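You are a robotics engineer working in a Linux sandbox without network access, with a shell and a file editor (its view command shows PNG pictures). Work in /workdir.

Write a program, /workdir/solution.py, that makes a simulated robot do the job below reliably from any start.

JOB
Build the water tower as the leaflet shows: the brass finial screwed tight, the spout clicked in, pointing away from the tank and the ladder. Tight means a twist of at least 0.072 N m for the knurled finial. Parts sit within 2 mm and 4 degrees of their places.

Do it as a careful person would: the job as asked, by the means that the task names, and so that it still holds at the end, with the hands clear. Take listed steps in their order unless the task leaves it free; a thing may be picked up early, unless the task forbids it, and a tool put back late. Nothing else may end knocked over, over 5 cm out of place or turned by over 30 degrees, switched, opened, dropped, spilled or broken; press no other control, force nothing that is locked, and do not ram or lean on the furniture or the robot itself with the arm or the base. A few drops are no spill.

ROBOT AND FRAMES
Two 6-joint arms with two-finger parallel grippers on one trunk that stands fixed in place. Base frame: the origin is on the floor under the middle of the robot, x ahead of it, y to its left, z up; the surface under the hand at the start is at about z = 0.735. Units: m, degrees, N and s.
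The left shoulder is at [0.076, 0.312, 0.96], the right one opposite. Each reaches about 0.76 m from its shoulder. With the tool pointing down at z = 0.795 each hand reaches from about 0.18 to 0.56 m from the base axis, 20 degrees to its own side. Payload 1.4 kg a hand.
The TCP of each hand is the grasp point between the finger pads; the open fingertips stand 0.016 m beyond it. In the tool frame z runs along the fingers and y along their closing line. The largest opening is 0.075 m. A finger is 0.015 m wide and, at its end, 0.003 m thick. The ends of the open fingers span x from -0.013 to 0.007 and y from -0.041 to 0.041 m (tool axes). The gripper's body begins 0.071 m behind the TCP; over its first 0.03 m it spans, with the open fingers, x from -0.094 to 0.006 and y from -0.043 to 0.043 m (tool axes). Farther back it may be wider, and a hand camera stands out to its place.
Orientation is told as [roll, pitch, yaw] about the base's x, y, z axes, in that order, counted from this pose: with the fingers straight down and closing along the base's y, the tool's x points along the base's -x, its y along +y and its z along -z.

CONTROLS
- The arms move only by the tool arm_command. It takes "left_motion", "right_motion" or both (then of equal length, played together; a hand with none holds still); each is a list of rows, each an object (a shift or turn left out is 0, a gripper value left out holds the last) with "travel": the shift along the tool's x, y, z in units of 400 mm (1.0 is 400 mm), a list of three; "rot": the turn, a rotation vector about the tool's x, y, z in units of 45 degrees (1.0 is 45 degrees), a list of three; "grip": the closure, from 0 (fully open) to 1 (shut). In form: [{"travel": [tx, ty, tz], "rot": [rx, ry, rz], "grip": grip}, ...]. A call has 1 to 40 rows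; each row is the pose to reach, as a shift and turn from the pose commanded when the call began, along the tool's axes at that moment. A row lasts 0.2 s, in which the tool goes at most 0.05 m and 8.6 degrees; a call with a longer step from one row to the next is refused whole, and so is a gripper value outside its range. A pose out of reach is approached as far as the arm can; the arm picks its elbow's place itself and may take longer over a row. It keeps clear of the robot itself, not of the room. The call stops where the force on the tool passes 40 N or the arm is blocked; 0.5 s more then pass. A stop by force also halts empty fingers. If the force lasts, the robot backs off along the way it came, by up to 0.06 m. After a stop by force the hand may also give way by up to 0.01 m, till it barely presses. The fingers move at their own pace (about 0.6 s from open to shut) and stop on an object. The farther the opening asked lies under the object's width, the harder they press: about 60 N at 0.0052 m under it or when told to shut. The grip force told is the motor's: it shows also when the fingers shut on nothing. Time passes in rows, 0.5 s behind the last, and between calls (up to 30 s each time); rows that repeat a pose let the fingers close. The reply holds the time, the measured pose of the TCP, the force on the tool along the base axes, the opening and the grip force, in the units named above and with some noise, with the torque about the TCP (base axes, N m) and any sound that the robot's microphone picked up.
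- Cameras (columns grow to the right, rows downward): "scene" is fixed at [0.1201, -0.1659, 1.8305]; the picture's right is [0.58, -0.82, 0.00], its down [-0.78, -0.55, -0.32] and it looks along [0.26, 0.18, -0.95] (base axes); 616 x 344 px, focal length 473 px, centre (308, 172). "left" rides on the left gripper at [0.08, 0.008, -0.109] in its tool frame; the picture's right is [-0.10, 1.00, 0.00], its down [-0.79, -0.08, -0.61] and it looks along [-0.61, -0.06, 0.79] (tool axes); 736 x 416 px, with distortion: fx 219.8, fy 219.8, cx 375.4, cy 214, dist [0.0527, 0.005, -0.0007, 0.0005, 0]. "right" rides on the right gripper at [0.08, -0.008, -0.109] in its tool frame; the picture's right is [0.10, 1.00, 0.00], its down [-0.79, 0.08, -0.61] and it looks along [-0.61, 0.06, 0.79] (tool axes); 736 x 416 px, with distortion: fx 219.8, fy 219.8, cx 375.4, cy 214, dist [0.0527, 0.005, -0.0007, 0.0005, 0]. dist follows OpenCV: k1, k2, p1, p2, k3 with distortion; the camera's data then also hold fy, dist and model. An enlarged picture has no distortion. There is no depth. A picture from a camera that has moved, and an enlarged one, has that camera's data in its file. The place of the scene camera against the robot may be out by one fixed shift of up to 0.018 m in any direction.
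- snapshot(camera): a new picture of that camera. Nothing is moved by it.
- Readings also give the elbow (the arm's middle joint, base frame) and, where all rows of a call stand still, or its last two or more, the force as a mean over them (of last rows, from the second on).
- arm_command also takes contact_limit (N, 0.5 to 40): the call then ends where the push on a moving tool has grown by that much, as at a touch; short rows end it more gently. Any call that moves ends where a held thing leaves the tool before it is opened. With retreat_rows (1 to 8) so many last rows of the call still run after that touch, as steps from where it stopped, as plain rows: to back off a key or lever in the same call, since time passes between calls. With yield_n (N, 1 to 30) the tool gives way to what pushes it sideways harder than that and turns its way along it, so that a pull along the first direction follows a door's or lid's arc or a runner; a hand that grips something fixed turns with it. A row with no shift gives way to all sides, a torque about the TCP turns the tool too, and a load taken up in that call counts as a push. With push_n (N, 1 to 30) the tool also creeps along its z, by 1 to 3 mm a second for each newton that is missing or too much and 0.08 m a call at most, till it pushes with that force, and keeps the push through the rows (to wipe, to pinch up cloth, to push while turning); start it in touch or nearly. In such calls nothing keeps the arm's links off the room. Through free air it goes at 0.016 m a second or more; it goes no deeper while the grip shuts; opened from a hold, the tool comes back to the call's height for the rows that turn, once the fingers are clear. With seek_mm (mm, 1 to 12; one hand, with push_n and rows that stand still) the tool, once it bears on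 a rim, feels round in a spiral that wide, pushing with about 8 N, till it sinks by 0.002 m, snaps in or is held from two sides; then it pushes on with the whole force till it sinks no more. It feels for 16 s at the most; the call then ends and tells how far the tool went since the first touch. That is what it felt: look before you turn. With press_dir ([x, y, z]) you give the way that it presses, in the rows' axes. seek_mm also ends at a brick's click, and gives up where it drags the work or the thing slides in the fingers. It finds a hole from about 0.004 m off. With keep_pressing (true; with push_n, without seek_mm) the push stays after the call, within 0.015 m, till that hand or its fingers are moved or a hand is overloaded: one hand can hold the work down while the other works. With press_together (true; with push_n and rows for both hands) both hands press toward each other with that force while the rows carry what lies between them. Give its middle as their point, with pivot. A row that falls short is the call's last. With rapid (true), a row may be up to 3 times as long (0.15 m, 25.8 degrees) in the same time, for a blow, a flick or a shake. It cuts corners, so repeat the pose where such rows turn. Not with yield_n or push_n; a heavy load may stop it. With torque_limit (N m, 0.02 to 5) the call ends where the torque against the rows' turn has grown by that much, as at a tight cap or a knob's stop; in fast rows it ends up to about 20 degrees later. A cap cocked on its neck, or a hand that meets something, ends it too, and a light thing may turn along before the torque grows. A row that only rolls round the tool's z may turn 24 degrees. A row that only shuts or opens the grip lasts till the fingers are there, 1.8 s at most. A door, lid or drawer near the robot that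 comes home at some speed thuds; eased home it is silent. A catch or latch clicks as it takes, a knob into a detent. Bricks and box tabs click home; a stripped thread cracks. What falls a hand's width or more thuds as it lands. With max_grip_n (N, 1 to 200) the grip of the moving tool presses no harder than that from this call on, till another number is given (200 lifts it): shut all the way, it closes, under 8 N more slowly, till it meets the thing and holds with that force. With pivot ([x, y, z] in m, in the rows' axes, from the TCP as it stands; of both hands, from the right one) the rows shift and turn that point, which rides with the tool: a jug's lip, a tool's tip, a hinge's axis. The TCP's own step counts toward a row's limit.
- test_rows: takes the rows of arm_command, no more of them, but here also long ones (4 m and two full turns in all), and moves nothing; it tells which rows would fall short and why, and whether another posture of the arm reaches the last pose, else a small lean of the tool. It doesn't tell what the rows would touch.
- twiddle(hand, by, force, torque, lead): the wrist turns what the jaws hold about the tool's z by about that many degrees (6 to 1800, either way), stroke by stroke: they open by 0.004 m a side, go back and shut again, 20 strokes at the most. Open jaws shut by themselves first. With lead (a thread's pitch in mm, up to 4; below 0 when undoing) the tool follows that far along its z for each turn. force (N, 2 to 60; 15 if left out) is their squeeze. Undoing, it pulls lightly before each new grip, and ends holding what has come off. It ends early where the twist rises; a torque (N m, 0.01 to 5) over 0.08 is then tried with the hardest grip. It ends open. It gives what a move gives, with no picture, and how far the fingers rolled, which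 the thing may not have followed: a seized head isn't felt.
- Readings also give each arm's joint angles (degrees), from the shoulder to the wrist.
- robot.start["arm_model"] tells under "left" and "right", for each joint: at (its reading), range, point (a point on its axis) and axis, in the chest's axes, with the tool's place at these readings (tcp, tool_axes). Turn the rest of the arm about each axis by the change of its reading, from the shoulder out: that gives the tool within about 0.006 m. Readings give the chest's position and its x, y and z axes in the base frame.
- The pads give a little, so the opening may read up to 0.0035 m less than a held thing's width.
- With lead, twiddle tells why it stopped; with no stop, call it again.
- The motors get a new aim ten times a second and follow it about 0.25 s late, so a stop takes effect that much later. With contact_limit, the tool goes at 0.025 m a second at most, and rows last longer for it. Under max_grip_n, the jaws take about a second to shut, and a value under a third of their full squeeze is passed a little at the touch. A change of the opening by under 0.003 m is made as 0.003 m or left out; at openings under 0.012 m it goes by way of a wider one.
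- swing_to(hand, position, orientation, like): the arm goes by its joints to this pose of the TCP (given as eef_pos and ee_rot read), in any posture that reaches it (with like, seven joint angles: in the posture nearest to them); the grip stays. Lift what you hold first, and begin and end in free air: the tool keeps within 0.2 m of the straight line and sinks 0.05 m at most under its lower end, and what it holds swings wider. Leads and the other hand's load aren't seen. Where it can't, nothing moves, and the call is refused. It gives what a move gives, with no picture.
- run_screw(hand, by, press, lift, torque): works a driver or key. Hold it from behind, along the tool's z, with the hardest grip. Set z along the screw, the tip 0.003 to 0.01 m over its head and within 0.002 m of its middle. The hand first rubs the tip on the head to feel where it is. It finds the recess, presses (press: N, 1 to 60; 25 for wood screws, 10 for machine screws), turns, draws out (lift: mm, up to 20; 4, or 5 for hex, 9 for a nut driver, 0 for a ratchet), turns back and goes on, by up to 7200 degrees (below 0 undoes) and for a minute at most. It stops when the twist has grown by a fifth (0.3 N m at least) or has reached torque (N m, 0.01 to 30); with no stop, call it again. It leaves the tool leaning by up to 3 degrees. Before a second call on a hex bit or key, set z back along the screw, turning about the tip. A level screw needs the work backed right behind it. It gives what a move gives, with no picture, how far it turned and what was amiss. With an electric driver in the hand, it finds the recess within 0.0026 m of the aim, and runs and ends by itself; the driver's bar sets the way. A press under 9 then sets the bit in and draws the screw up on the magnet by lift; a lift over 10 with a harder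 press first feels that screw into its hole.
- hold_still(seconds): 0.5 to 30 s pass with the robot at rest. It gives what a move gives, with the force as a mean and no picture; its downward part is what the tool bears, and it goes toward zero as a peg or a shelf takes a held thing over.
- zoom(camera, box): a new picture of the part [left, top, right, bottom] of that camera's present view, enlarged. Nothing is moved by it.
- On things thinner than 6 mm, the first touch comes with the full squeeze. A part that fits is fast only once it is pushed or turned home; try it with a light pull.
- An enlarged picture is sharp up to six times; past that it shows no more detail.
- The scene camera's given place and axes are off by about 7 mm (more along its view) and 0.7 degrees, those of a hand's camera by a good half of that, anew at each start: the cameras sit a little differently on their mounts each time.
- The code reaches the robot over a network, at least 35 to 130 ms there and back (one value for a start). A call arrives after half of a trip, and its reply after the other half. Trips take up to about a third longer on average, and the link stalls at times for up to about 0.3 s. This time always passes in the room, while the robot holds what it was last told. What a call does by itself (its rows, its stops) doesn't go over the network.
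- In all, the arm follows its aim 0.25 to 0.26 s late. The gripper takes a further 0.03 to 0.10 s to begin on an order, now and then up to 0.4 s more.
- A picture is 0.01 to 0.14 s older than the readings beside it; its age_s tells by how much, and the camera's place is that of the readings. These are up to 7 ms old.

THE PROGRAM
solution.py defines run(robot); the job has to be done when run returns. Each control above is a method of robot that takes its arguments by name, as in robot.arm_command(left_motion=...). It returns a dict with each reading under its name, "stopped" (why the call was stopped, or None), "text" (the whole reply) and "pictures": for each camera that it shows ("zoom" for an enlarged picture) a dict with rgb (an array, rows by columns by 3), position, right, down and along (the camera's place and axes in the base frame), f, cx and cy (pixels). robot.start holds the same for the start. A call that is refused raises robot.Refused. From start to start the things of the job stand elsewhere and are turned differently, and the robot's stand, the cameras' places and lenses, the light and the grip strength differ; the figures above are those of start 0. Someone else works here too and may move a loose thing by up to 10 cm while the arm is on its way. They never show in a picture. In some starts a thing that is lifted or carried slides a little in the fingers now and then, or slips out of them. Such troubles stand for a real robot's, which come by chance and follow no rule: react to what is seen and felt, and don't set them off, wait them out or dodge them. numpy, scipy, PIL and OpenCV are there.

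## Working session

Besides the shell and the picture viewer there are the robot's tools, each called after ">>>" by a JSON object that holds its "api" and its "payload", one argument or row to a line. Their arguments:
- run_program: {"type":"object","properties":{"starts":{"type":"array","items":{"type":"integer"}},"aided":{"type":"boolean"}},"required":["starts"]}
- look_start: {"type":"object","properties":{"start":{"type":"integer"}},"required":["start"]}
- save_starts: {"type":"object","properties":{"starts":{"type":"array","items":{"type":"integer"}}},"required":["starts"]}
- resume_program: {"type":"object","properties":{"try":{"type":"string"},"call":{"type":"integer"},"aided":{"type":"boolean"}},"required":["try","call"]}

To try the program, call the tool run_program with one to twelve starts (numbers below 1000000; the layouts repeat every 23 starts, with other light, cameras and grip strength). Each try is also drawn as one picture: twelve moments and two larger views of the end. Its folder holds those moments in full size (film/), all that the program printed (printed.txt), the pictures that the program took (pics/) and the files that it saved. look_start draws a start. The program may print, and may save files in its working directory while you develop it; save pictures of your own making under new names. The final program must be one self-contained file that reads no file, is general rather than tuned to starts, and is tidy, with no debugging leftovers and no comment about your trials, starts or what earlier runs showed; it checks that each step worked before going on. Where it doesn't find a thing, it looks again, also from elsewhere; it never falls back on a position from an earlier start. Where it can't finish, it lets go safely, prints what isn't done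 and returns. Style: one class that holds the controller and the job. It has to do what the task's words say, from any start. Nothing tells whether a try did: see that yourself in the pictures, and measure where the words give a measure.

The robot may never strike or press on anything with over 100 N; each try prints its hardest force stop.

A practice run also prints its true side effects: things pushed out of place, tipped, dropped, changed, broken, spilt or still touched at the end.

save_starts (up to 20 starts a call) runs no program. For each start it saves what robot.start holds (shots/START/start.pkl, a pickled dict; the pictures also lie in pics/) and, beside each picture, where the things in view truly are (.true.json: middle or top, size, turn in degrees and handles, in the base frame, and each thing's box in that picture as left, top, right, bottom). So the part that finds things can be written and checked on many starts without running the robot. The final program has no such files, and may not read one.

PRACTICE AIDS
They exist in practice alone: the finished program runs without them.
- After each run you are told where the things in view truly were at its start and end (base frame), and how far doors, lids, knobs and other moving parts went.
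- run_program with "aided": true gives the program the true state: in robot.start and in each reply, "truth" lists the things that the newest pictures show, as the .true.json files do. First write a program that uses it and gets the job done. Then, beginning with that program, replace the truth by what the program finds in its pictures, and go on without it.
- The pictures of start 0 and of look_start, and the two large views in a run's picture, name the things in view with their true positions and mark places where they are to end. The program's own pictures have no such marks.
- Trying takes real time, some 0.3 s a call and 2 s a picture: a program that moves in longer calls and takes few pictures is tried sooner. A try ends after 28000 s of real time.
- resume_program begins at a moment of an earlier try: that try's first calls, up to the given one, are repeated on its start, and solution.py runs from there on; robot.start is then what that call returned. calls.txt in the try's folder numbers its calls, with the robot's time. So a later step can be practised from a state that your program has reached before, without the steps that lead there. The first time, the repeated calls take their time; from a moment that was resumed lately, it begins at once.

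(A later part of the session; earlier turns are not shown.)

```bash
cd /workdir && cat src/00_head.py src/a_geom.py src/c_vision.py src/e_models.py
```

```text
"""Builds the water tower kit with two arms, steering every step by fitting part models to camera pictures."""

import itertools
import re
from types import SimpleNamespace

import cv2
import numpy as np
from scipy.linalg import block_diag
from scipy.ndimage import minimum_filter1d
from scipy.spatial import ConvexHull, KDTree
from scipy.spatial.transform import Rotation
# ---------------------------------------------------------------- rigid motions

MM = 0.001
DEG = np.pi / 180
EX, EY, EZ = np.eye(3)
DOWN = np.diag([-1.0, 1.0, -1.0])


def rot(vector):
    """Rotation matrix of a rotation vector."""
    return cv2.Rodrigues(np.asarray(vector, float).reshape(3))[0]


def rotvec(matrix):
    """Rotation vector of a rotation matrix."""
    return Rotation.from_matrix(matrix).as_rotvec()


def pose(rotation=None, position=(0, 0, 0)):
    out = np.eye(4)
    if rotation is not None:
        out[:3, :3] = rotation
    out[:3, 3] = position
    return out


def shift(x=0.0, y=0.0, z=0.0):
    return pose(None, (x, y, z))


def spin(axis, degrees):
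    return pose(rot(np.asarray(axis) * degrees * DEG))


def inv(frame):
    return pose(frame[:3, :3].T, -frame[:3, :3].T @ frame[:3, 3])


def carry(frame, points):
    return np.asarray(points) @ frame[:3, :3].T + frame[:3, 3]


def unit(vector):
    return vector / np.maximum(np.linalg.norm(vector, axis=-1, keepdims=True), 1e-12)


def square_up(matrix):
    u, _, v = np.linalg.svd(matrix)
    return u @ v


def nudge(frame, step):
    """The frame shifted by step[:3] and turned about its origin by step[3:], along its parent's axes."""
    return pose(rot(step[3:]) @ frame[:3, :3], frame[:3, 3] + step[:3])


def gap(frame, target):
    """The step that nudges the frame onto the target."""
    return np.r_[target[:3, 3] - frame[:3, 3], rotvec(target[:3, :3] @ frame[:3, :3].T)]


def skew(v):
    return np.array([[0, -v[2], v[1]], [v[2], 0, -v[0]], [-v[1], v[0], 0]])


def spread(mm, degrees, axes=None):
    """Covariance of a step with these standard deviations, along the given axes."""
    cov = np.diag(np.r_[np.ones(3) * mm * MM, np.ones(3) * degrees * DEG] ** 2)
    return cov if axes is None else turn_cov(cov, axes)


def turn_cov(cov, rotation):
    both = np.kron(np.eye(2), rotation)
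    return both @ cov @ both.T


def lever(arm):
    """Maps a step of a frame to the step of a point fixed to it at this distance."""
    out = np.eye(6)
    out[:3, 3:] = -skew(arm)
    return out


def wrap(degrees, period=360.0):
    return (degrees + period / 2) % period - period / 2


def heading(vector):
    return np.arctan2(vector[1], vector[0]) / DEG


def angle(a, b):
    return np.arccos(np.clip(unit(a) @ unit(b), -1, 1)) / DEG
# ---------------------------------------------------------------- pictures

SWELLING = 0.5
FARTHEST = 60


def lens(picture):
    """A picture with its optics; 'eye' is the camera's pose as the robot reads it."""
    dist = picture.get("dist")
    axes = square_up(np.c_[picture["right"], picture["down"], picture["along"]])
    return SimpleNamespace(image=cv2.GaussianBlur(picture["rgb"].astype(np.float32), (0, 0), 0.6),
                           size=np.array(picture["rgb"].shape[1::-1]), eye=pose(axes, picture["position"]),
                           f=np.array([picture["f"], picture.get("fy", picture["f"])]),
                           centre=np.array([picture["cx"], picture["cy"]]) - 0.5,
                           dist=np.zeros(5) if dist is None else np.array(dist, float))


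def project(view, points):
    """Pixels of points given in the camera's frame."""
    flat = points[..., :2] / np.maximum(points[..., 2:], 1e-4)
    if view.dist.any():
        k1, k2, p1, p2, k3 = view.dist
        x, y = flat[..., 0], flat[..., 1]
        r2 = x * x + y * y
        gain = 1 + r2 * (k1 + r2 * (k2 + r2 * k3))
        flat = np.stack([x * gain + 2 * p1 * x * y + p2 * (r2 + 2 * x * x),
                         y * gain + p1 * (r2 + 2 * y * y) + 2 * p2 * x * y], -1)
    return flat * view.f + view.centre


def sight(view, pixels):
    """Directions of pixels in the camera's frame."""
    pixels = np.atleast_2d(pixels).astype(float)
    rays = np.c_[(pixels - view.centre) / view.f, np.ones(len(pixels))]
    for _ in range(25 if view.dist.any() else 0):
        rays[:, :2] += 0.6 * (pixels - project(view, rays)) / view.f
    return rays


def in_picture(view, pixels, border=0):
    return ((pixels >= border) & (pixels <= view.size - 1 - border)).all(-1)


def sample(image, pixels):
    grid = pixels.astype(np.float32)
    return cv2.remap(image, grid[..., 0], grid[..., 1], cv2.INTER_LINEAR, borderMode=cv2.BORDER_REPLICATE)


def outline(view, eye, things, blockers, limit=500, spacing=3.0):
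    """Visible edge points of the things, each a (shape, pose), seen by a camera at 'eye'."""
    back = inv(eye)
    found = []
    for body, frame in things:
        toward = carry(inv(frame), eye[:3, 3]) - body.points
        toward = unit(toward)
        one, other = (toward * body.one).sum(1), (toward * body.other).sum(1)
        rim = (one > 0) != (other > 0)
        keep = np.flatnonzero(rim | (body.crease & (np.minimum(one, other) > 0.05)))
        points = carry(frame, body.points[keep])
        local = carry(back, points)
        pixels = project(view, local)
        ahead = project(view, local + 1e-5 * body.tangents[keep] @ (back @ frame)[:3, :3].T) - pixels
        behind = np.where((one > other)[keep, None], body.other[keep], body.one[keep]) @ (back @ frame)[:3, :3].T
        normals = unit(ahead[:, ::-1] * (1, -1))
        normals *= np.where(((project(view, local + 1e-5 * behind) - pixels) * normals).sum(1) < 0, -1, 1)[:, None]
        length = np.linalg.norm(ahead, axis=1) * body.lengths[keep] / 1e-5
        seen = (local[:, 2] > 0.02) & in_picture(view, pixels, 3)
        found.append([a[seen] for a in (points, pixels, normals, length, rim[keep], body.paints[keep])])
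    columns = [np.concatenate(c) for c in zip(*found)]
    for step, hide in ((max(spacing, columns[3].sum() / limit / 2.5), True), (None, False)):
        step = step or max(spacing, columns[3].sum() / limit)
        count = np.floor(np.cumsum(np.minimum(columns[3], step)) / step + 1e-6)
        columns[3] = np.maximum(columns[3], step)
        columns = [c[np.diff(count, prepend=0) > 0] for c in columns]
        if hide:
            seen = ~hidden(columns[0], eye[:3, 3], [(b, f, 0.0) for b, f in things] + list(blockers))
            columns = [c[seen] for c in columns]
    return SimpleNamespace(points=columns[0], pixels=columns[1], normals=columns[2], rim=columns[4], paints=columns[5])


def edge_rates(view, eye, edges, centre):
    """How far each edge point moves along its normal, in pixels, per step about 'centre' and per pixel of swelling."""
    local = carry(inv(eye), edges.points)
    grad = np.stack([((project(view, local + 1e-6 * axis) - edges.pixels) * edges.normals).sum(1) / 1e-6
                     for axis in eye[:3, :3]], 1)
    return np.c_[grad, np.cross(edges.points - centre, grad), edges.rim]


def edge_candidates(view, edges, reach):
    """Offsets and strengths of the picture's edges along each point's normal."""
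    offsets = np.arange(-reach - 4, reach + 5, dtype=float)
    line = edges.pixels[:, None] + offsets[None, :, None] * edges.normals[:, None]
    side = 1.5 * (edges.normals[:, ::-1] * (1, -1))[:, None]
    left, middle, right = (sample(view.image, line + k * side) for k in (-1, 0, 1))
    colours = (left + middle + right) / 3
    across = np.linalg.norm(colours[:, 2:] - colours[:, :-2], axis=2) / 2
    along = np.linalg.norm(left - right, axis=2)[:, 1:-1] / 3
    level = 0.012 * colours[:, 1:-1].sum(2) + 2.0
    before, here, after = across[:, 2:-4], across[:, 3:-3], across[:, 4:-2]
    strength = here ** 2 / (here ** 2 + level[:, 3:-3] ** 2 + 9 * along[:, 3:-3] ** 2)
    strength *= (here > before) & (here >= after) & in_picture(view, line[:, 4:-4], 1)
    where = offsets[4:-4] + np.clip((after - before) / np.maximum(2 * (2 * here - before - after), 1e-6), -0.5, 0.5)
    best = np.argsort(-strength, axis=1)[:, :min(12, strength.shape[1])]
    return np.take_along_axis(where, best, 1), np.take_along_axis(strength, best, 1)


def settle(rates, where, strength, prior, start, widths):
    """Refines a step so that the points fall on picture edges; prior is (information, mean)."""
    step = start
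    for width in widths:
        miss = where - (rates @ step)[:, None]
        likely = strength * np.exp(-0.5 * (miss / width) ** 2)
        share = likely / (likely.sum(1, keepdims=True) + 0.15)
        weight = share.sum(1) / max(width, 0.7) ** 2
        aim = (share * where).sum(1) / np.maximum(share.sum(1), 1e-9)
        info = rates.T @ (rates * weight[:, None])
        step = np.linalg.solve(info + prior[0], rates.T @ (weight * aim) + prior[0] @ prior[1])
    hit = (strength * np.exp(-0.5 * ((where - (rates @ step)[:, None]) / widths[-1]) ** 2)).max(1)
    off = step - prior[1]
    return step, info, hit, np.log(hit + 0.15).sum() - 0.5 * off @ prior[0] @ off


def search(rates, where, strength, prior, reach, rng):
    """The best step found from many random starts under the prior."""
    grid = np.arange(-reach, reach + 1)
    width = max(1.5, reach / 12)
    table = np.log(0.15 + (strength[..., None] * np.exp(-0.5 * ((where[..., None] - grid) / width) ** 2)).max(1))
    rows = np.arange(len(rates))
    root = np.linalg.cholesky(np.linalg.inv(prior[0]))

    def scores(steps):
        index = np.clip(np.rint(steps @ rates.T).astype(int) + reach, 0, 2 * reach)
        off = steps - prior[1]
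        return table[rows, index].sum(1) - 0.5 * ((off @ prior[0]) * off).sum(1)

    steps = prior[1] + rng.standard_normal((1500, 7)) * rng.uniform(0.2, 1.3, (1500, 1)) @ root.T
    for scale in (0.3, 0.12):
        steps = steps[np.argsort(-scores(steps))[:24]]
        steps = np.vstack([steps, np.repeat(steps, 40, 0) + scale * rng.standard_normal((960, 7)) @ root.T])
    steps = np.vstack([steps[np.argsort(-scores(steps))[:48:4]], prior[1]])
    widths = np.geomspace(1.5 * width, 1.0, 7)
    return max((settle(rates, where, strength, prior, s, widths) for s in steps), key=lambda r: r[3])[0]


def fit_from(start, doubt, views, things, centre, cov, blockers, limit, rng):
    """One fit, searching first within 'doubt' of the step 'start'."""
    home = pose(None, centre)
    frame = nudge(home, start)
    known = block_diag(np.linalg.inv(cov), SWELLING ** -2)
    for stage in range(4):
        placed = [(body, frame @ inv(home) @ at) for body, at in things]
        seen = [(view, eye, outline(view, eye, placed, blockers, limit)) for view, eye in views]
        seen = [(view, edges, edge_rates(view, eye, edges, frame[:3, 3])) for view, eye, edges in seen if len(edges.points) > 3]
        if not seen:
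            return SimpleNamespace(motion=np.eye(4), info=np.zeros((6, 6)), share=0.0, count=0, cov=cov,
                                   step=np.zeros(6), score=0.0)
        scatters = [2.5 * np.sqrt(((rates[:, :6] @ doubt) * rates[:, :6]).sum(1).max()) for _, _, rates in seen]
        if stage == 0:
            seen = [s for s, scatter in zip(seen, scatters) if scatter <= max(2 * FARTHEST, min(scatters))]
        reach = max(6, int(min(max(scatters), FARTHEST)) // 3 ** stage)
        rates = np.vstack([rates for _, _, rates in seen])
        where, strength = map(np.vstack, zip(*(edge_candidates(view, edges, reach) for view, edges, _ in seen)))
        if stage == 0:
            step = search(rates, where, strength, (block_diag(np.linalg.inv(doubt), SWELLING ** -2), np.zeros(7)), reach, rng)
        else:
            step, info, hit, _ = settle(rates, where, strength, (known, np.r_[gap(frame, home), 0]), np.zeros(7),
                                        (3, 2.2, 1.6, 1.2, 1, 1) if stage == 1 else (1.3, 1, 0.8, 0.8, 0.8))
        frame = nudge(frame, step[:6])
    info *= min(1.0, 60 / max(hit.sum(), 1))
    info = info[:6, :6] - np.outer(info[6, :6], info[6, :6]) / (info[6, 6] + known[6, 6])
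    step = gap(home, frame)
    return SimpleNamespace(motion=frame @ inv(home), info=info, share=float((hit > 0.25).mean()), count=len(hit),
                           cov=np.linalg.inv(info + known[:6, :6]), step=step,
                           score=hit.mean() - 0.05 * np.log1p(step @ known[:6, :6] @ step / 6))


def fit(views, things, centre, cov, blockers=(), limit=450, tries=10):
    """Finds the common step of the things about 'centre' that lays their edges on those in the pictures.

    views: (picture, camera pose) pairs; cov: covariance of the step beforehand. While the match is poor, the search
    begins anew, farther and farther out. Outlines may look a little swollen or shrunk, which is fitted too. Gives the
    motion (a pose), the information that the pictures add, the share of edge points matched and their number.
    """
    rng = np.random.default_rng(0)
    best = fit_from(np.zeros(6), cov, views, things, centre, cov, blockers, limit, rng)
    for attempt in range(1, tries):
        if best.count < 25 or best.share > 0.88 - 0.02 * attempt and best.share > 0.7:
            break
        # Poor matches are searched for farther out; the others, also round the best one so far.
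        wider = cov * (1 + attempt ** 2 / 6 * (best.share < 0.62))
        middle, doubt = (np.zeros(6), wider) if attempt % 2 else (best.step, wider / 3)
        start = middle + 0.6 * np.linalg.cholesky(doubt) @ rng.standard_normal(6)
        found = fit_from(start, doubt, views, things, centre, cov, blockers, limit, rng)
        best = found if found.score > best.score and found.count > 0.6 * best.count else best
    return best
# ---------------------------------------------------------------- the gripper and the kit
# The board's frame has its origin under the tower's rod, on the board's top. A part's frame is at its foot.

def finger(side):
    """One finger with its pad in the plane y = 0; only its outline as the hand camera sees it is drawn."""
    def section(z, thickness):
        rear, pad = -7.4 - 0.805 * (15.7 - z), 0.029 * (15.7 - z)
        return np.array([(6.2, pad, z), (rear, pad, z), (6.2, thickness, z), (rear, pad + 1.5, z)]) * (1, side, 1)
    tip, knee, root = section(15.7, 2.7), section(-11.2, 7.55), section(-50, 23.9)
    lines = [(tip[2], knee[2]), (knee[2], root[2]), (tip[0], tip[2]), (tip[0], tip[1]), (tip[1], (knee[1] + root[1]) / 2)]
    facing = np.array([0.6, 0, -0.8])
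    plate = [(x, side * y, z) for x in (-90, 6.2) for y in (2, 24) for z in (-72, -62)]
    pieces = [hull(np.vstack(pair), "finger", drawn=False) for pair in ((tip, knee), (knee, root), (root, plate))]
    return shape(pieces, [(a * MM, b * MM, facing, facing, True) for a, b in lines])


def holder(x, y, wx, wy):
    return block((x - wx / 2 - 4.75, x + wx / 2 + 4.75), (y - wy / 2 - 4.75, y + wy / 2 + 4.75), (0, 6), "wood",
                 [(x, y, wx + 1.7, wy + 1.7, 0)])


FINGERS = {side: finger(side) for side in (-1, 1)}
PALM = shape([block((-94, 6), 100, (-118, -68), "finger"), block((-84, -5), 80, (-260, -118), "finger")], spacing=50)
BOARD_FRAME = np.eye(4)
LEG_SEATS = [(21, 23), (21, -23), (-21, 23), (-21, -23)]
LEG_HOLDERS = [(25, 155 + 45 * k) for k in range(4)]
LADDER_HOLDER, SHAFT_HOLDER, SPOUT_HOLDER = (-55, 300), (-55, 150), (-55, 215)
HOLDERS = [(centre, "leg") for centre in LEG_HOLDERS] + [(LADDER_HOLDER, "ladder"), (SPOUT_HOLDER, "spout")]
ROD_TOP, THREAD_START = 155.7, 153.7
ROD = shape(turned([(1.95, 8), (1.95, ROD_TOP - 1), (1.15, ROD_TOP)], "brass", 16))
BASE = shape([block(96, 150, (0, 14), "turf", [(x, y, 13.5, 13.5, 8) for x, y in LEG_SEATS]
                    + [(0, 0, 18.5, 18.5, 8), (0, -59, 16.5, 8.5, 8)])] + ROD.pieces)
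FITTINGS = shape([block(sorted((s * 48.6, s * 56.6)), 90, (0, 5), "wood") for s in (-1, 1)]
                 + [block(48, sorted((s * 75.6, s * 83.6)), (0, 5), "wood") for s in (-1, 1)]
                 + [holder(x, y, 13, 13) for x, y in LEG_HOLDERS]
                 + [holder(*LADDER_HOLDER, 16, 8), holder(*SHAFT_HOLDER, 18, 18), holder(*SPOUT_HOLDER, 12, 12)])
FIXTURES = [(BASE, BOARD_FRAME, 0.2 * MM), (FITTINGS, BOARD_FRAME, 0.2 * MM)]
BOARD = shape([block((-165, 355), 760, (-9, 0), "board")], spacing=8)
TABLE = np.array([[0, 0, 1, 9 * MM]])
LEAFLET = shape([hull([(x, y, z) for y in (-211, 211) for x, z in ((154, 0), (350, 0), (350, 266), (344, 266))], "paper")],
                spacing=8)


def plug(wx, wy, top, paint, bore=None):
    """A box on a slightly narrower nose, with a square bore down its middle if one is given."""
    return [block(wx - 2, wy - 2, (0, 1), paint), block(wx, wy, (1, top), paint, [(0, 0, bore, bore, 0)] if bore else ())]


SHAPES = {
    "shaft": shape(plug(18, 18, 62, "red", 5.4)),
    "leg": shape(plug(13, 13, 12, "grey") + [block(8.4, 8.4, (12, 62), "brown")]
                 + turned([(1.9, 62), (1.9, 65.7), (0.8, 68)], "brown", 12)),
    "deck": shape([block(58, 106, (0, 9), "tan", [(x, y, 5, 5, 0) for x, y in LEG_SEATS]
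                         + [(0, 0, 5.4, 5.4, 0), (0, 43, 12.5, 12.5, 3)])]
                  + [block(sorted((s * 10, s * 29)), (-53, -50.5), (9, 14), "yellow") for s in (-1, 1)]),
    "tank": shape(turned([(27, 0), (27, 50)], "red"), ring(2.7, 50)),
    "roof": shape(turned([(29.5, 0), (29.5, 8), (4, 20)], "green"), ring(2.7, 20)),
    "finial": shape(turned([(7, 0), (7.45, 1), (7.45, 10), (7, 11), (2.9, 13.1), (4.5, 16), (4.5, 17.7), (1.95, 20.2),
                            (0.45, 25.1)], "brass", 20), spacing=0.6),
    # Only the top rung is drawn: a row of like edges could be matched one rung off.
    "ladder": shape(plug(16, 8, 12, "grey") + [block(sorted((s * 5.4, s * 7)), 3, (12, 92), "white") for s in (-1, 1)]
                    + [block(10.8, 1.6, (z - 0.5, z + 0.5), "white", drawn=z == 91) for z in range(15, 92, 4)]),
    "spout": shape(plug(12, 12, 24, "black") + tube((0, 0, 24), (0, 0, 47), [1.95], "black")
                   + tube((0, 4, 18.6), (0, 32, 28.9), [3.1, 2.2], "white")
                   + tube((0, 31.1, 30.1), (0, 34.1, 22.1), [2.3], "white"), spacing=0.7),
}
```

```bash
cd /workdir && cat src/h1_motion.py src/h2_look.py
```

```text
# ---------------------------------------------------------------- the builder

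BOARD_HEIGHT = 0.744
WIDEST = 75 * MM
SQUEEZE = 40.0
STROKE = 140
TWIST = 0.12
GAZE = unit(np.array([-0.36, 0.0, 0.93]))
# Where a hand looks to calibrate itself: point toward its own side (mm), turn away from the arm's plane and tilt (degrees).
SIGHTINGS = [((-20, 60), 0, 15), ((0, 30), -45, 25), ((0, 110), 45, 10), ((0, 0), 15, 40), ((-40, 90), 20, 0),
             ((0, 70), -20, 35), ((-30, 20), -30, 10), ((20, 80), 30, 25)]
# Where to look for parts: hand, point, turn and tilt.
VANTAGES = [("right", (-90, -200), -15, 0), ("left", (-40, 260), 45, 0), ("right", (-40, -140), 15, 0),
            ("left", (20, 320), -45, 0), ("right", (70, -200), -15, 0), ("left", (-40, 260), -15, 0),
            ("right", (-40, -80), -45, 0), ("right", (-90, -380), -45, 20), ("left", (20, 260), 45, 0),
            ("left", (-90, 200), 45, 20), ("right", (-40, -320), 45, 0), ("left", (-40, 380), 45, 0),
            ("right", (-40, -260), -45, 0), ("left", (20, 140), -15, 0)]


class TowerBuilder:
    """Holds the controller of both arms and the steps of the job. All poses are in the board's frame."""

    def __init__(self, robot):
        self.robot = robot
        self.troubles = (RuntimeError, ValueError, cv2.error, robot.Refused)
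        self.clicked, self.alarmed = False, False
        self.berth, self.poorest = 145 * MM, 0.45
        self.base = BOARD_FRAME
        self.rng = np.random.default_rng(0)
        start = robot.start
        views = {name: lens(picture) for name, picture in start["pictures"].items()}
        self.stand = shift(*-locate_board(views.values(), BOARD_HEIGHT))
        self.hands = {name: SimpleNamespace(
            name=name, links=chain(start["arm_model"][name], start["chest position"]), flaws=FLAW_MEAN.copy(),
            doubt=np.diag(FLAW_SIGMA ** 2), sightings=[], drift=np.eye(4), optics=views[name], tint=None, grip=0.0,
            part=None, hold=None, span=0.0, parked=False, sure=False) for name in ("right", "left")}
        self.take_readings(start)
        for hand in self.hands.values():
            hand.aim = hand.read
            hand.mount = inv(hand.read) @ hand.optics.eye
        self.parts = [self.new_part("shaft", None, (0, 0, 8), (ROD_TOP, 14))]
        self.parts += [self.new_part("leg", home, (*seat, 8), (14,)) for home, seat in zip(LEG_HOLDERS, LEG_SEATS)]
        self.parts += [self.new_part("deck", None, (0, 0, 70), (ROD_TOP, 76)),
                       self.new_part("tank", None, (0, 0, 79), (ROD_TOP,)),
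                       self.new_part("roof", None, (0, 0, 129), (ROD_TOP,)),
                       self.new_part("finial", None, (0, 0, 149), (ROD_TOP,)),
                       self.new_part("ladder", LADDER_HOLDER, (0, -59, 8), (14,)),
                       self.new_part("spout", None, (0, 43, 73), (79,))]

    @staticmethod
    def new_part(name, home, seat, mouths):
        """A part with its seat in the tower and the heights at which its foot meets a hole or the rod (mm)."""
        return SimpleNamespace(kind=KINDS[name], pose=None if home is None else shift(home[0] * MM, home[1] * MM),
                               seat=shift(*np.multiply(seat, MM)), mouths=np.multiply(mouths, MM), fitted=False,
                               last_pose=None, moves=0)

    # ------------------------------------------------------------ readings and motion

    def take_readings(self, reply):
        self.clicked |= bool(re.search(r"heard.*(snap|click)", reply["text"]))
        for name, hand in self.hands.items():
            turn = Rotation.from_euler("xyz", reply[name + "_ee_rot"], degrees=True).as_matrix()
            hand.read = pose(turn @ DOWN, reply[name + "_eef_pos"])
            hand.q = backward(hand.links, hand.read[None])[0]
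            if np.isnan(hand.q).any():
                hand.q = np.array(reply[name + "_joint angles"])[JOINTS] * DEG
            hand.width = reply[name + "_gripper_width"]
            hand.force = np.array(reply[name + "_wrist_force"])
            hand.torque = np.array(reply[name + "_wrist_torque"])

    def tools(self, hand, q):
        return hand.drift @ true_tools(hand.links, hand.flaws, self.stand, q)

    def tool(self, hand):
        return self.tools(hand, hand.q)[0]

    def joints(self, hand, tools):
        return joint_readings(hand.links, hand.flaws, self.stand, inv(hand.drift) @ np.reshape(tools, (-1, 4, 4)))

    def held_pose(self, hand):
        return self.tool(hand) @ hand.hold

    def aimed(self, hand):
        """The pose that the hand is being told to hold."""
        q = backward(hand.links, hand.aim[None])
        return self.tools(hand, hand.q if np.isnan(q).any() else q)[0]

    def play(self, hand, aims, **options):
        """Commands the hand through poses given as the robot reads them."""
        hand.parked, aims = False, list(aims)
        while aims:
            steps = [gap(np.eye(4), inv(hand.aim) @ aim) for aim in aims[:40]]
            steps = list(itertools.takewhile(lambda step: np.linalg.norm(step[3:]) < 160 * DEG, steps))
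            rows = [{"travel": list(s[:3] / 0.4), "rot": list(s[3:] / (45 * DEG)), "grip": hand.grip} for s in steps]
            reply = self.robot.arm_command(**{hand.name + "_motion": rows}, **options)
            self.take_readings(reply)
            hand.aim, aims = aims[len(rows) - 1], aims[len(rows):]
            if reply["stopped"] or "out of reach" in reply["text"]:
                hand.aim = hand.read
                if "torque_limit" in options and "torque grew" in (reply["stopped"] or ""):
                    break
                self.berth += 20 * MM * ("other arm" in reply["text"])
                raise RuntimeError(f"the {hand.name} hand was stopped: {reply['stopped'] or 'out of reach'}")
        return reply

    def glide(self, hand, targets, step=8 * MM, **options):
        """Moves the tool in straight lines through the targets."""
        tools = [self.aimed(hand)]
        for target in targets:
            tools += between(tools[-1], target, step)
        q = self.joints(hand, tools[1:])
        if joint_room(hand.links, q).min() < 0:
            raise RuntimeError(f"the {hand.name} hand cannot reach that far")
        return self.play(hand, forward(hand.links, q)[0], **options)

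    def set_jaws(self, hand, opening, squeeze=SQUEEZE):
        hand.grip = float(np.clip(1 - opening / WIDEST, 0, 1))
        self.play(hand, [hand.aim] * (1 if opening else 4), max_grip_n=squeeze)

    def other(self, hand):
        return self.hands["left" if hand.name == "right" else "right"]

    def holder(self, part):
        return next((hand for hand in self.hands.values() if hand.part is part), None)

    def loose_things(self, without=None):
        return [p for p in self.parts if p.pose is not None and p is not without and not self.holder(p)]

    def arm_space(self, hand, q):
        """Planes of the solids that the hand and its forearm take up in this posture."""
        joints = carry(mount_pose(hand.links, hand.flaws, self.stand), forward(hand.links, q)[1][0])
        forearm = hull([joints[k] / MM + 55 * sign * axis for k in (2, 3) for sign in (-1, 1) for axis in np.eye(3)],
                       "any", drawn=False)
        return [moved(HAND_SPACE, self.tools(hand, q)[0]).planes, forearm.planes]

    def skeleton(self, hand, q):
        """Points along the middle of the arm and the hand in these postures."""
        joints = carry(mount_pose(hand.links, hand.flaws, self.stand), forward(hand.links, q)[1])
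        ends = (self.tools(hand, q) @ np.array([[-0.045, 0, -0.07, 1], [0, 0, 0, 1]]).T).transpose(0, 2, 1)[..., :3]
        knots = np.concatenate([joints[:, 1:5], ends], axis=1)
        return np.linspace(knots[:, :-1], knots[:, 1:], 8).reshape(-1, 3)

    def obstacles(self, hand, without=None):
        """Points on everything small, and the planes of the large solids."""
        points = [carry(self.base, BASE_SKIN), FITTINGS_SKIN] + [carry(p.pose, p.kind.skin) for p in self.loose_things(without)]
        walls = [BOARD.pieces[0].planes, TABLE, LEAFLET.pieces[0].planes,
                 moved(PEDESTAL, self.stand).planes] + [solid.planes for solid in CLUTTER]
        if hand is not None:
            other = self.other(hand)
            walls += self.arm_space(other, other.q)
            points += [carry(self.held_pose(other), other.part.kind.skin)] if other.part else []
        return np.vstack(points), walls

    def clearances(self, hand, solid, q, obstacles):
        """The room round the hand and the forearm in each of these postures, one at a time."""
        points, walls = obstacles
        tools = self.tools(hand, q)
        joints = carry(mount_pose(hand.links, hand.flaws, self.stand), forward(hand.links, q)[1])
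        balls = np.stack([joints[:, 4], joints[:, 3], 0.75 * joints[:, 3] + 0.25 * joints[:, 2]], 1)
        room = np.minimum(wall_clearance(solid, tools, walls),
                          np.min([depth_outside(w, balls).min(1) for w in walls], axis=0) - LINK_RADIUS)
        for tool, centres, least in zip(tools, balls, room):
            high = points[points[:, 2] > centres[:, 2].min() - LINK_RADIUS - 20 * MM]
            links = np.linalg.norm(high[:, None] - centres, axis=2).min(initial=1.0) - LINK_RADIUS
            yield min(least, links, point_clearance(solid, tool, points))

    def loaded(self, hand):
        return hand_solid(hand.width, [moved(hand.part.kind.box, hand.hold)] if hand.part else [])

    def way_out(self, hand, solid, q, obstacles):
        """A posture a short straight move from this one where the hand has more room, or the posture itself."""
        tool, here = self.tools(hand, q)[0], next(self.clearances(hand, solid, q[None], obstacles))
        back = unit(np.cross(EZ, tool[:3, 1]))
        best, most = q, here + 2 * MM
        for slope in np.arange(-20, 111, 26) * DEG if here < 18 * MM else ():
            steps = np.outer((8, 16, 24, 32), np.cos(slope) * back + np.sin(slope) * EZ) * MM
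            way = self.joints(hand, [shift(*step) @ tool for step in steps])
            rooms = list(self.clearances(hand, solid, way, obstacles)) if joint_room(hand.links, way).min() > 1 else [-1]
            if min(rooms) > here - 1 * MM and rooms[-1] > most:
                best, most = way[-1], rooms[-1]
        return best

    def route(self, hand, end, margin=18 * MM):
        """Joint angles along a way to 'end' that keeps the margin except close to its ends, and the room on the way."""
        solid, obstacles = self.loaded(hand), self.obstacles(hand)
        ends = np.array([self.way_out(hand, solid, q, obstacles) for q in (hand.q, end)])
        first, last = (min(room, margin) - 1 * MM for room in self.clearances(hand, solid, ends, obstacles))
        ways = [ends]
        for count, aside, back in ((1, 0.04, 0), (2, 0.04, 0), (2, 0.04, 0), (1, 0.09, 0.12), (2, 0.06, 0.12)) * 80:
            shares = np.sort(self.rng.uniform(-0.2, 1.2, count)).clip(0, 1)[:, None]
            tools = self.tools(hand, ends[0] + shares * (ends[1] - ends[0]))
            tools[:, :3, 3] += np.c_[self.rng.normal(0, aside, (count, 2)), self.rng.uniform(0, 0.18 - back, count)]
            tools[:, :3, 3] -= tools[:, :3, 2] * self.rng.uniform(0, back, (count, 1))
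            vias = np.clip(self.joints(hand, tools), hand.links.limits[:, 0] + 0.06, hand.links.limits[:, 1] - 0.06)
            if joint_room(hand.links, vias).min() > 1:
                ways.append(np.vstack([ends[0], vias, ends[1]]))
        ways.sort(key=lambda way: np.linalg.norm(np.diff(way, axis=0) * JOINT_LEVERS, axis=1).sum())
        for way in ways:
            q, along = resample(way, 9 * MM)
            need = np.minimum(margin, np.minimum(first + 0.2 * along, last + 0.2 * (along[-1] - along)))
            order = self.rng.permutation(len(q))
            if all(room >= least for room, least in zip(self.clearances(hand, solid, q[order], obstacles), need[order])):
                q = resample(np.vstack([hand.q, way, end]), 1 * MM)[0]
                rooms = list(self.clearances(hand, solid, q[::8], obstacles))
                return q, minimum_filter1d(np.repeat(rooms, 8)[:len(q)], 50)
        return None

    def travel(self, hand, way):
        """Moves the arm along a route, slowly where there is little room."""
        if way is None:
            raise RuntimeError(f"no free way for the {hand.name} hand")
        q, rooms = way
        aims, hand.drift, hand.sure = forward(hand.links, q)[0], np.eye(4), False
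        steps = np.linalg.norm(gaps(aims[:-1], aims[1:]).reshape(-1, 2, 3), axis=2) / (34 * MM, 6.5 * DEG)
        clock = np.r_[0, np.cumsum(steps.max(1) / np.clip(rooms[1:] / (20 * MM), 0.5, 1) ** 2)]
        ticks = np.r_[np.cumsum([0.3, 0.6]), np.arange(1.8, clock[-1] - 1.1, 0.9), clock[-1] - np.array([1.1, 0.5, 0.15, 0, 0])]
        self.play(hand, aims[np.searchsorted(clock, np.sort(ticks.clip(0, clock[-1])))])
        hand.aim = nudge(hand.aim, 0.3 * gap(hand.aim, hand.read))

    def park(self, hand):
        if not hand.parked:
            side = 1 if hand.name == "left" else -1
            rest = shift(0.25, side * 0.47, 1.0) @ leaning(side * 40, 15)
            end = backward(hand.links, rest[None])[0]
            self.travel(hand, self.route(hand, end) or self.route(hand, end, 7 * MM))
            hand.parked = True

    def ready_jaws(self, hand, opening):
        """Sets the empty jaws for the next task, at rest if they might touch something here."""
        obstacles = self.obstacles(hand)
        if any(next(self.clearances(hand, hand_solid(width), hand.q[None], obstacles)) < 4 * MM
               for width in np.linspace(hand.width, opening, 7)[1:]):
            self.park(hand)
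        self.set_jaws(hand, opening)

    def go(self, hand, tool):
        self.park(self.other(hand))
        end = self.joints(hand, hand.drift @ tool)
        if joint_room(hand.links, end)[0] < 0:
            raise RuntimeError(f"the {hand.name} hand cannot reach that far")
        self.travel(hand, self.route(hand, end[0]) or self.route(hand, end[0], 9 * MM))

    @staticmethod
    def gazing(hand, point, azimuth, tilt, distance):
        """The tool pose whose camera looks at the point from this far, past the fingers."""
        return shift(*point) @ leaning(azimuth, tilt) @ shift(*(-hand.mount[:3, 3] - GAZE * distance))

    def face(self, hand, point, turn, tilt, distance, height):
        """Brings the hand's camera to look at a point, from as near the wanted side as it can; tells whether it could."""
        self.park(self.other(hand))
        azimuth = heading(point - carry(self.stand, hand.links.points[0])) + turn
        options = sorted(itertools.product(range(-90, 91, 15), range(-20, 50, 10), (1, 1.15, 1.3, 1.5)),
                         key=lambda o: abs(o[0]) + 2 * abs(o[1]) + 150 * (o[2] - 1))
        q = self.joints(hand, [self.gazing(hand, point, azimuth + a, tilt + t, distance * d) for a, t, d in options])
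        q = q[(joint_room(hand.links, q) > 5) & (self.tools(hand, np.nan_to_num(q))[:, 2, 3] > height)]
        rooms = self.clearances(hand, self.loaded(hand), q, self.obstacles(hand)) if len(q) else ()
        for end in itertools.islice((end for end, room in zip(q, rooms) if room > 15 * MM), 0, 12, 4):
            way = self.route(hand, end) or self.route(hand, end, 9 * MM)
            if way:
                self.travel(hand, way)
                return True
        return False

    def posts(self, worker, frames):
        """Postures from which the other hand's camera sees the held part's foot at these poses, the best first."""
        hand, part = self.other(worker), worker.part
        tools = [frame @ inv(worker.hold) for frame in frames]
        middle = np.mean([frame[:3, 3] for frame in frames], axis=0)
        options = np.array(list(itertools.product(range(-150, 160, 10), range(10, 70, 10), (0.26, 0.3, 0.34, 0.38))))
        posts = np.array([self.gazing(hand, middle, *option) for option in options])
        q = self.joints(hand, posts)
        usable = joint_room(hand.links, q) > 5
        options, q, eyes = options[usable], q[usable], (posts[usable] @ hand.mount)[:, :3, 3]
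        foot = part.kind.skin[part.kind.skin[:, 2] < 14 * MM][::3]
        standing = [(BASE, BOARD_FRAME, 0.0)] + [(p.kind.body, p.pose, 2 * MM) for p in self.loose_things()]
        own_sight = unit(frames[0][:3, 3] - (tools[0] @ worker.mount)[:3, 3])
        cost = 3 * (unit(frames[0][:3, 3] - eyes) @ own_sight) ** 2 + 0.01 * np.abs(options[:, 1] - 35) + 5 * options[:, 2]
        for frame, tool in zip(frames, tools):
            things = standing + self.hand_things(tool, worker.width, 1 * MM)
            cost += [3 / len(frames) * hidden(carry(frame, foot), eye, things).mean() for eye in eyes]
        work = self.joints(worker, tools + [backed_off(tools[-1], HOVER), shift(z=20 * MM) @ tools[0]])
        work = np.vstack([work[~np.isnan(work).any(1)], worker.q])
        points, walls = self.obstacles(hand)
        walls += [planes for posture in work for planes in self.arm_space(worker, posture)]
        q, solid, tools = q[np.argsort(cost)], hand_solid(opening_for(worker.span)), self.tools(worker, work)
        bones = KDTree(self.skeleton(worker, work))
        for end, room in zip(q, self.clearances(hand, hand_solid(WIDEST), q, (points, walls))):
            if (min(room, wall_clearance(solid, tools, self.arm_space(hand, end)).min()) > 15 * MM
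                    and bones.query(self.skeleton(hand, end[None]))[0].min() > self.berth):
                yield end
    # ------------------------------------------------------------ looking

    def picture(self, hand, points=None):
        """A picture from the hand's camera: all of its view, or enlarged round these points."""
        if points is None:
            return lens(self.robot.snapshot(camera=hand.name)["pictures"][hand.name])
        optics = hand.optics
        pixels = project(optics, carry(inv(self.tool(hand) @ hand.mount), points)).clip(0, optics.size)
        half = optics.size / 2 * np.clip(((np.ptp(pixels, axis=0) + 16) / optics.size).max(), 1 / 5, 0.8)
        centre = np.clip((pixels.min(0) + pixels.max(0)) / 2, half, optics.size - half)
        box = [float(edge) for edge in np.r_[centre - half, centre + half]]
        return lens(self.robot.zoom(camera=hand.name, box=box)["pictures"]["zoom"])

    @staticmethod
    def hand_things(tool, width, margin):
        return [(FINGERS[s], tool @ shift(y=s * width / 2), margin) for s in (-1, 1)] + [(PALM, tool, 4 * MM)]

    def blockers(self, without=(), margin=1 * MM):
        """What may hide things from a camera, apart from the base and the parts named."""
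        things = [(LEAFLET, BOARD_FRAME, 2 * MM)]
        poses = {id(part): part.pose for part in self.parts}
        for hand in self.hands.values():
            things += self.hand_things(self.tool(hand), hand.width, margin)
            poses.update({id(hand.part): self.held_pose(hand)} if hand.part else {})
        for part in without:
            poses[id(part)] = None
        return things + [(part.kind.body, poses[id(part)], margin if part.fitted or self.holder(part) else 3 * MM)
                         for part in self.parts if poses[id(part)] is not None]

    def fit_mount(self, hand):
        """Measures where the camera sits on the hand by the open fingers."""
        fingers = [(FINGERS[s], shift(y=s * hand.width / 2)) for s in (-1, 1)]
        close = self.picture(hand, carry(self.tool(hand), [(0, s * 0.055, z) for s in (-1, 1) for z in (0.03, -0.02)]))
        views = [(view, hand.mount) for view in (self.picture(hand), close)]
        found = fit(views, fingers, hand.mount[:3, 3], spread(4, 0.3))
        if found.share > 0.6:
            hand.mount = inv(found.motion) @ hand.mount
        return found.share > 0.6

    def landmarks(self, bodies, parts):
        """These fixed shapes and fitted parts as things to fit, and what may hide them."""
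        return [(body, BOARD_FRAME) for body in bodies] + [(p.kind.body, p.pose) for p in parts], self.blockers(parts)

    def look(self, hand, focus=None, wide=True):
        """Takes pictures and corrects the hand's pose by the tower, the holders and the board in them."""
        views = ([self.picture(hand)] if wide else []) + ([] if focus is None else [self.picture(hand, focus)])
        eye = self.tool(hand) @ hand.mount
        rates = flaw_rates(hand.links, hand.flaws, self.stand, hand.q, hand.mount)[1][0]
        cov = rates @ hand.doubt @ rates.T + spread(0.8, 0.15)
        marks, blockers = self.landmarks((BASE, FITTINGS, BOARD), [part for part in self.parts if part.fitted])
        if self.alarmed:
            marks, blockers = marks[1:3], self.blockers() + [(BASE, self.base, 0.0)]
        found = fit([(view, eye) for view in views], marks, eye[:3, 3], cov, blockers, tries=20)
        if found.share > 0.6 and found.count > 30:
            seen = inv(found.motion) @ eye
            if wide:
                hand.sightings.append((hand.q, seen, np.linalg.inv(found.info + np.linalg.inv(spread(40, 8)))))
                hand.flaws, hand.doubt = calibrate(hand.links, hand.flaws, self.stand, hand.mount, hand.sightings)
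            hand.drift, hand.sure = np.eye(4), True
            hand.drift = seen @ inv(self.tool(hand) @ hand.mount)
        eye = self.tool(hand) @ hand.mount
        if wide and hand.tint is None:
            hand.tint = board_tint(views[0], eye)
        return [(view, eye) for view in views]

    def register(self, hand, focus, at_tower):
        """Takes a close picture and places the hand by the tower or the holders in it.

        Gives the picture with its camera's pose, and the doubt left about the hand, as a step about the tool.
        """
        view, eye, centre = self.picture(hand, focus), self.tool(hand) @ hand.mount, self.tool(hand)[:3, 3]
        marks, blockers = self.landmarks([BASE if at_tower else FITTINGS], [p for p in self.parts if p.fitted and at_tower])
        about = lever(centre - focus.mean(0))
        cov = about @ spread(0.9, (0.25, 0.25, 0.45)) @ about.T
        found = fit([(view, eye)], marks, centre, cov, blockers)
        if at_tower and found.share < self.poorest and found.count > 60 and not self.alarmed:
            self.alarmed = True
            raise RuntimeError("the tower does not look as it should")
        if found.share < 0.55 or found.count < 25:
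            return (view, eye), cov
        hand.drift, hand.sure = inv(found.motion) @ hand.drift, True
        return (view, self.tool(hand) @ hand.mount), found.cov

    def refit(self, part, views, cov, guess=None):
        """Corrects a resting part's pose from these pictures, and tells whether it is there."""
        guess = part.pose if guess is None else guess
        found = fit_part(views, part.kind, guess, cov, self.blockers([part]) + FIXTURES)
        if found.share > 0.55 and found.count > 20:
            part.pose = least_spun(part.kind, found.pose, guess)
        return found.share > 0.55 and found.count > 20

    def take_best(self, part, fits):
        best = max((found for found in fits if found.count > 40), key=lambda found: found.score, default=None)
        if best and best.share > 0.65:
            part.pose = settled(part.kind, best.pose)

    def identify(self, hand, part, view, eye):
        """Looks closer at the seat, if the part was last there, and at each patch of its colour in the picture."""
        known, seat = self.blockers([part], 3 * MM) + [(BASE, BOARD_FRAME, 2 * MM)], self.seat_of(part)
        if part.last_pose is not None and np.linalg.norm((part.last_pose - seat)[:2, 3]) < 8 * MM:
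            guesses = [seat] + [shift(*seat[:2, 3], z) @ pose(part.last_pose[:3, :3]) for z in part.mouths if z < 0.15]
            close = self.picture(hand, self.around(part, seat))
            self.take_best(part, [fit_part([(close, eye)], part.kind, frame, spread(1.5, (2, 2, 4)),
                                           self.blockers([part]) + FIXTURES) for frame in guesses])
        known += [(FITTINGS, BOARD_FRAME, 2 * MM)]
        size, anywhere = np.linalg.norm(np.ptp(part.kind.body.corners, axis=0)), part.moves > 0
        for spot, _ in sorted(colour_spots(view, eye, hand.tint, part.kind, known, anywhere), key=lambda s: s[1])[:3]:
            if part.pose is None:
                close = self.picture(hand, spot + 0.8 * size * np.vstack([np.eye(3), -np.eye(3)]))
                frames = likely_poses(close, eye, hand.tint, part.kind, spot, known, anywhere)
                # A part that has fallen may lean on something.
                for doubt, tries in [(spread((3, 3, 1), (1.5, 1.5, 6)), 3)] + [(spread(3, 7), 8)] * anywhere:
                    fits = [fit_part([(close, eye)], part.kind, f, doubt, known, tries) for f in frames if part.pose is None]
                    self.take_best(part, [found for found in fits if np.linalg.norm(found.step[:3]) < 15 * MM
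                                          and not sunk(part.kind, found.pose)])

    def search(self, parts, scatter):
        """Looks from one place after another, each strayed from by this many millimetres, until the parts are found."""
        vantages = VANTAGES
        for near in [part.last_pose[:2, 3] / MM for part in parts if part.last_pose is not None][:1]:
            vantages = sorted([("left" if near[1] > 0 else "right", near, turn, 10) for turn in (-25, 35)] + VANTAGES,
                              key=lambda vantage: np.linalg.norm(vantage[1] - near))
        for name, point, turn, tilt in vantages:
            hand, missing = self.hands[name], [part for part in parts if part.pose is None]
            stray = self.rng.normal(0, scatter, 3)
            if missing and self.face(hand, np.r_[point + stray[:2], 0] * MM, turn + stray[2] / 2, tilt, 0.28, 0.13):
                (view, eye), = self.look(hand)
                for part in sorted(missing, key=lambda p: -len(p.kind.skin)):
                    self.identify(hand, part, view, eye)

    def survey(self):
        """Calibrates each camera and arm against the board, then finds the loose parts."""
        for hand in self.hands.values():
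            self.set_jaws(hand, WIDEST)
        for hand in self.hands.values():
            side, mounted = (1 if hand.name == "left" else -1), False
            for point, turn, tilt in SIGHTINGS:
                if len(hand.sightings) > 3 and mounted and hand.tint is not None:
                    break
                if self.face(hand, np.array([point[0], side * point[1], 0]) * MM, side * turn, tilt, 0.33, 0.215):
                    mounted = mounted or self.fit_mount(hand)
                    self.look(hand, BASE.corners[:8])
            if len(hand.sightings) < 3 or hand.tint is None:
                raise RuntimeError(f"the {hand.name} camera does not find the board")
        self.search(self.parts, 0)
```

```bash
cd /workdir && cat t47.py | head -120; echo ------; cat t48.py; echo -----; cat debug.py | head -220
```

```text
from t42 import *
import re
from PIL import Image
def pictures(d):
    calls=[l.split() for l in open(d+'/calls.txt') if l[0].isdigit()]
    ns=[int(c[0]) for c in calls if c[3] in('zoom','snapshot')]
    fs=sorted((f for f in glob.glob(d+'/pics/*.json') if '/000_' not in f and 'true' not in f),key=lambda f:int(os.path.basename(f).split('_')[0]))
    assert len(ns)==len(fs),(d,len(ns),len(fs))
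    return dict(zip(ns,fs))
def pic(f):
    p=json.load(open(f)); p['rgb']=np.array(Image.open(f[:-4]+'png').convert('RGB')); return lens(p)
def cases(d):
    P=pictures(d); S=sorted(glob.glob(d+'/states/*.pkl')); N=[int(os.path.basename(f)[:4]) for f in S]
    L=open(d+'/log.txt').read().split('\n'); out=[]
    for f,a,e in zip(S,N,N[1:]):
        b=pickle.load(open(f,'rb')); hs=[h for h in b['hands'].values() if h.part]
        if not hs: continue
        h=hs[0]; k=0
        for l in L:
            m=re.match(r'\[(\d+)\]\s+fit check_hold',l)
            if m and a<int(m[1])<=e and k<5:
                k+=1; out.append(SimpleNamespace(d=d,n=int(m[1]),f=P[int(m[1])],name=h.part.kind,hold=h.hold,mount=h.mount,width=h.width))
    return out
def tiers(c,hold,view):
    K=KINDS[c.name]; mid=carry(hold,K.body.middle); s=unit((mid-c.mount[:3,3])*(1,0,1)); ax=np.c_[np.cross(EY,s),EY,s]
    bl=TowerBuilder.hand_things(np.eye(4),c.width,1*MM); R=[]
    for cov,tries in((spread((0.3,0.4,0.2),(0.3,0.3,0.3),ax),1),(spread((3,0.4,0.2),(0.3,0.3,0.3),ax),4),(spread((3,0.4,3),(0.3,6,0.3),ax),8)):
        f=dev._fit([(view,c.mount)],[(K.body,hold)],np.zeros(3),cov,bl,320,tries); f.local=np.r_[ax.T@((f.motion@hold)[:3,3]-hold[:3,3])/MM,f.step[4]/DEG][[0,2,3]]
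        R.append(f)
    return R,ax
dev._fit=debug._fit
if __name__=='__main__':
    rng=np.random.default_rng(0); out=[]
    for d in sorted(glob.glob('runs/029_*'))[int(sys.argv[1])::2]:
        for c in cases(d):
            v=pic(c.f); R,ax=tiers(c,c.hold,v)
            row=[c.d,c.n,c.name,[(f.share,f.score,f.count,f.local) for f in R]]
            for M in (shift(*(ax[:,0]*rng.choice([-1,1])*4*MM)),spin(EY,rng.choice([-1,1])*12)):
                row.append([(f.share,f.score,f.count,f.local) for f in tiers(c,M@c.hold,v)[0]])
            out.append(row)
    pickle.dump(out,open(f'tiers{sys.argv[1]}.pkl','wb'))
------
import pickle,numpy as np
np.set_printoptions(precision=1,suppress=True,linewidth=170)
D=pickle.load(open('tiers0.pkl','rb'))+pickle.load(open('tiers1.pkl','rb'))
for name in dict.fromkeys(r[2] for r in D):
    R=[r for r in D if r[2]==name]
    print(name.ljust(7),*[f'H{k} {np.percentile(np.abs([r[3][k][3] for r in R]),50,axis=0)}{np.percentile(np.abs([r[3][k][3] for r in R]),95,axis=0)}' for k in range(3)])
for r in D:
    s=[x[0] for x in r[3]]
    if max(s[1:])>s[0]+0.1: print(r[0][5:],r[1],r[2],np.array(s)*100,r[3][1][3],r[3][2][3])
-----
from dev import *
import dev, traceback
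from offline import desc, true_pose
LOG=[]
class Tap:
    "records the robot's calls"
    def __init__(s,robot): s.r=robot; s.start=robot.start; s.Refused=robot.Refused; s.n=0; s.last=robot.start; s.pics=0
    def __getattr__(s,name):
        def call(**kw):
            r=getattr(s.r,name)(**kw); s.n+=1
            if name in('snapshot','zoom'): s.pics+=1
            else: s.last=r
            if r.get('truth'): s.truth=r['truth']
            for l in r['text'].split('\n'):
                if any(w in l.lower() for w in('sound','click','thud','crack','hear','out of reach')): print('   SOUND',s.n,l[:200])
            return r
        return call
_fit=dev.fit
CUR=SimpleNamespace(b=None,k=0,f=None)
def say(*a):
    CUR.f.write(f'[{CUR.b.robot.n}] '+' '.join(str(x) for x in a)+'\n'); CUR.f.flush()
def tapfit(views,things,centre,cov,blockers=(),*a,**kw):
    f=_fit(views,things,centre,cov,blockers,*a,**kw)
    if CUR.b is not None:
        who=[fr.name for fr in traceback.extract_stack()[:-1] if fr.name!='fit_part' and not fr.name.startswith('<')][-1]
        say('  fit',who,f'{f.share:.2f}/{f.count}',(f.step/U6).round(1),'sd',(np.sqrt(np.diag(f.cov))/U6).round(1))
        if who not in('look','identify') or (who=='look')==(f.share<0.65):
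          for v,e in views:
            im=draw(v,e,[(b,f.motion@p) for b,p in things],blockers)
            cv2.putText(im,f'{f.share:.2f}',(3,34),0,0.5,(0,255,255),1)
            CUR.k+=1; cv2.imwrite(f'fits/{CUR.b.robot.n:04d}_{CUR.k:03d}_{who}.jpg',im,[1,88])
    return f
dev.fit=tapfit
def ps(T): return f"({T[0,3]*1000:.1f},{T[1,3]*1000:.1f},{T[2,3]*1000:.1f};t{angle(T[:3,2],EZ):.1f},y{heading(T[:3,0]):.1f})"
class Dbg(TowerBuilder):
    def __init__(s,robot):
        os.makedirs('fits',exist_ok=True); os.makedirs('states',exist_ok=True); CUR.f=open('log.txt','w')
        if 'arm_model' in robot.start and robot.start['clock']==0:
            super().__init__(Tap(robot))
        else:
            s.__dict__.update(min((pickle.load(open(f,'rb')) for f in glob.glob('/workdir/resume/*.pkl')),key=lambda d:sum(np.linalg.norm(h.read[:3,3]-robot.start[n+'_eef_pos']) for n,h in d['hands'].items()))); s.robot=Tap(robot); s.robot.n=s.calls
            for p in s.parts:
                p.kind=KINDS[p.kind]
            s.__dict__.setdefault('clicked',False); s.troubles=(RuntimeError,ValueError,cv2.error,robot.Refused); s.berth=max(s.__dict__.get('berth',0),0.145); s.setbacks=0; s.story=[]
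            for k,v in dict(alarmed=False,poorest=0.45,base=np.eye(4)).items(): s.__dict__.setdefault(k,v)
            for p in s.parts: p.__dict__.setdefault('moves',0)
            for p in s.parts: p.__dict__.setdefault('last_pose',None)
            for h in s.hands.values(): h.__dict__.setdefault('sure',True)
        CUR.b=s
    def save(s,tag):
        d={k:v for k,v in s.__dict__.items() if k not in('robot','troubles')}; d['calls']=s.robot.n
        for p in s.parts: p.kind=p.kind.name
        pickle.dump(d,open(f'states/{s.robot.n:04d}_{tag}.pkl','wb'))
        for p in s.parts: p.kind=KINDS[p.kind]
    def play(s,hand,aims,**kw):
        who=[fr.name for fr in traceback.extract_stack()[:-1] if fr.name not in('glide','play') and not fr.name.startswith('<')][-1]
        try: return super().play(hand,aims,**kw)
        finally:
            LOG.append((hand.name,backward(hand.links,hand.aim[None])[0],hand.q,hand.force,hand.torque))
            say(who,hand.name[0],f'n{len(aims)} lag',(gap(hand.aim,hand.read)/U6).round(1),'F',hand.force,f'w{hand.width*1000:.1f}',('part '+ps(s.held_pose(hand))) if hand.part else 'tcp '+str((s.tool(hand)[:3,3]/MM).round(1)))
    def plan(s,part,relays=False):
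        t=time.time(); r=super().plan(part,relays)
        if r is None: say('PLAN none',part.kind.name)
        elif not relays: say('PLAN',part.kind.name,r[0].name,'put' if r[0].part else 'take',desc(r[2]),ps(r[1].pose),f'w{r[3]*1000:.0f} {time.time()-t:.1f}s')
        return r
    def report(s,tag):
        print(tag,'calls',s.robot.n,'pics',s.robot.pics,'clock',s.robot.last['clock'],'O',(-s.stand[:3,3]).round(3))
        print(' '.join(f'{p.kind.name}'+('*' if p.fitted else '')+('?' if p.pose is None else ps(p.pose)) for p in s.parts))
    def advance(s,part):
        s.save(part.kind.name); s.moves=getattr(s,'moves',0)+1
        try: super().advance(part)
        except s.troubles as e:
            say('SETBACK',part.kind.name,e,[f.name for f in traceback.extract_tb(e.__traceback__)][1:]); print(f'[{s.robot.n}]',part.kind.name,end=' ')
            s.setbacks=getattr(s,'setbacks',0)+1
            if s.setbacks>LIMIT[0]: raise KeyError('too many setbacks: '+str(e))
            raise
    def slide_in(s,*a,**k): s.tries=getattr(s,'tries',0)+1; return super().slide_in(*a,**k)
    def install(s,part):
        s.tries=s.moves=0; n=s.robot.n
        try: super().install(part)
        finally: s.__dict__.setdefault('story',[]).append(f'{part.kind.name}:{s.moves}m/{s.tries}t@{s.robot.n}')
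    def jiggle(s,hand):
        r=super().jiggle(hand); say('JIGGLE',r); return r
    def move_base(s,frame): say('BASE',ps(frame)); super().move_base(frame)
    def shove(s,a,b,*k): say('SHOVE',(a/MM).round(1),(b/MM).round(1)); return super().shove(a,b,*k)
    def dislodge(s,part): say('DISLODGE',ps(part.pose)); super().dislodge(part)
    def stroke(s,hand,tools,squeeze):
        r=super().stroke(hand,tools,squeeze); say('STROKE',f'z{s.named("finial").pose[2,3]/MM:.2f}',len(tools),squeeze,r); return r
LIMIT=[5]
def drive(robot,cls=None,upto=11):
    b=(cls or Dbg)(robot)
    try:
        if not hasattr(b,'calls'): b.survey()
        b.assemble()
        b.save('built')
        b.clear_hands()
    except Exception: traceback.print_exc(limit=-3,file=sys.stdout)
    b.save('end'); print(*getattr(b,'story',[])); b.report('end')
```

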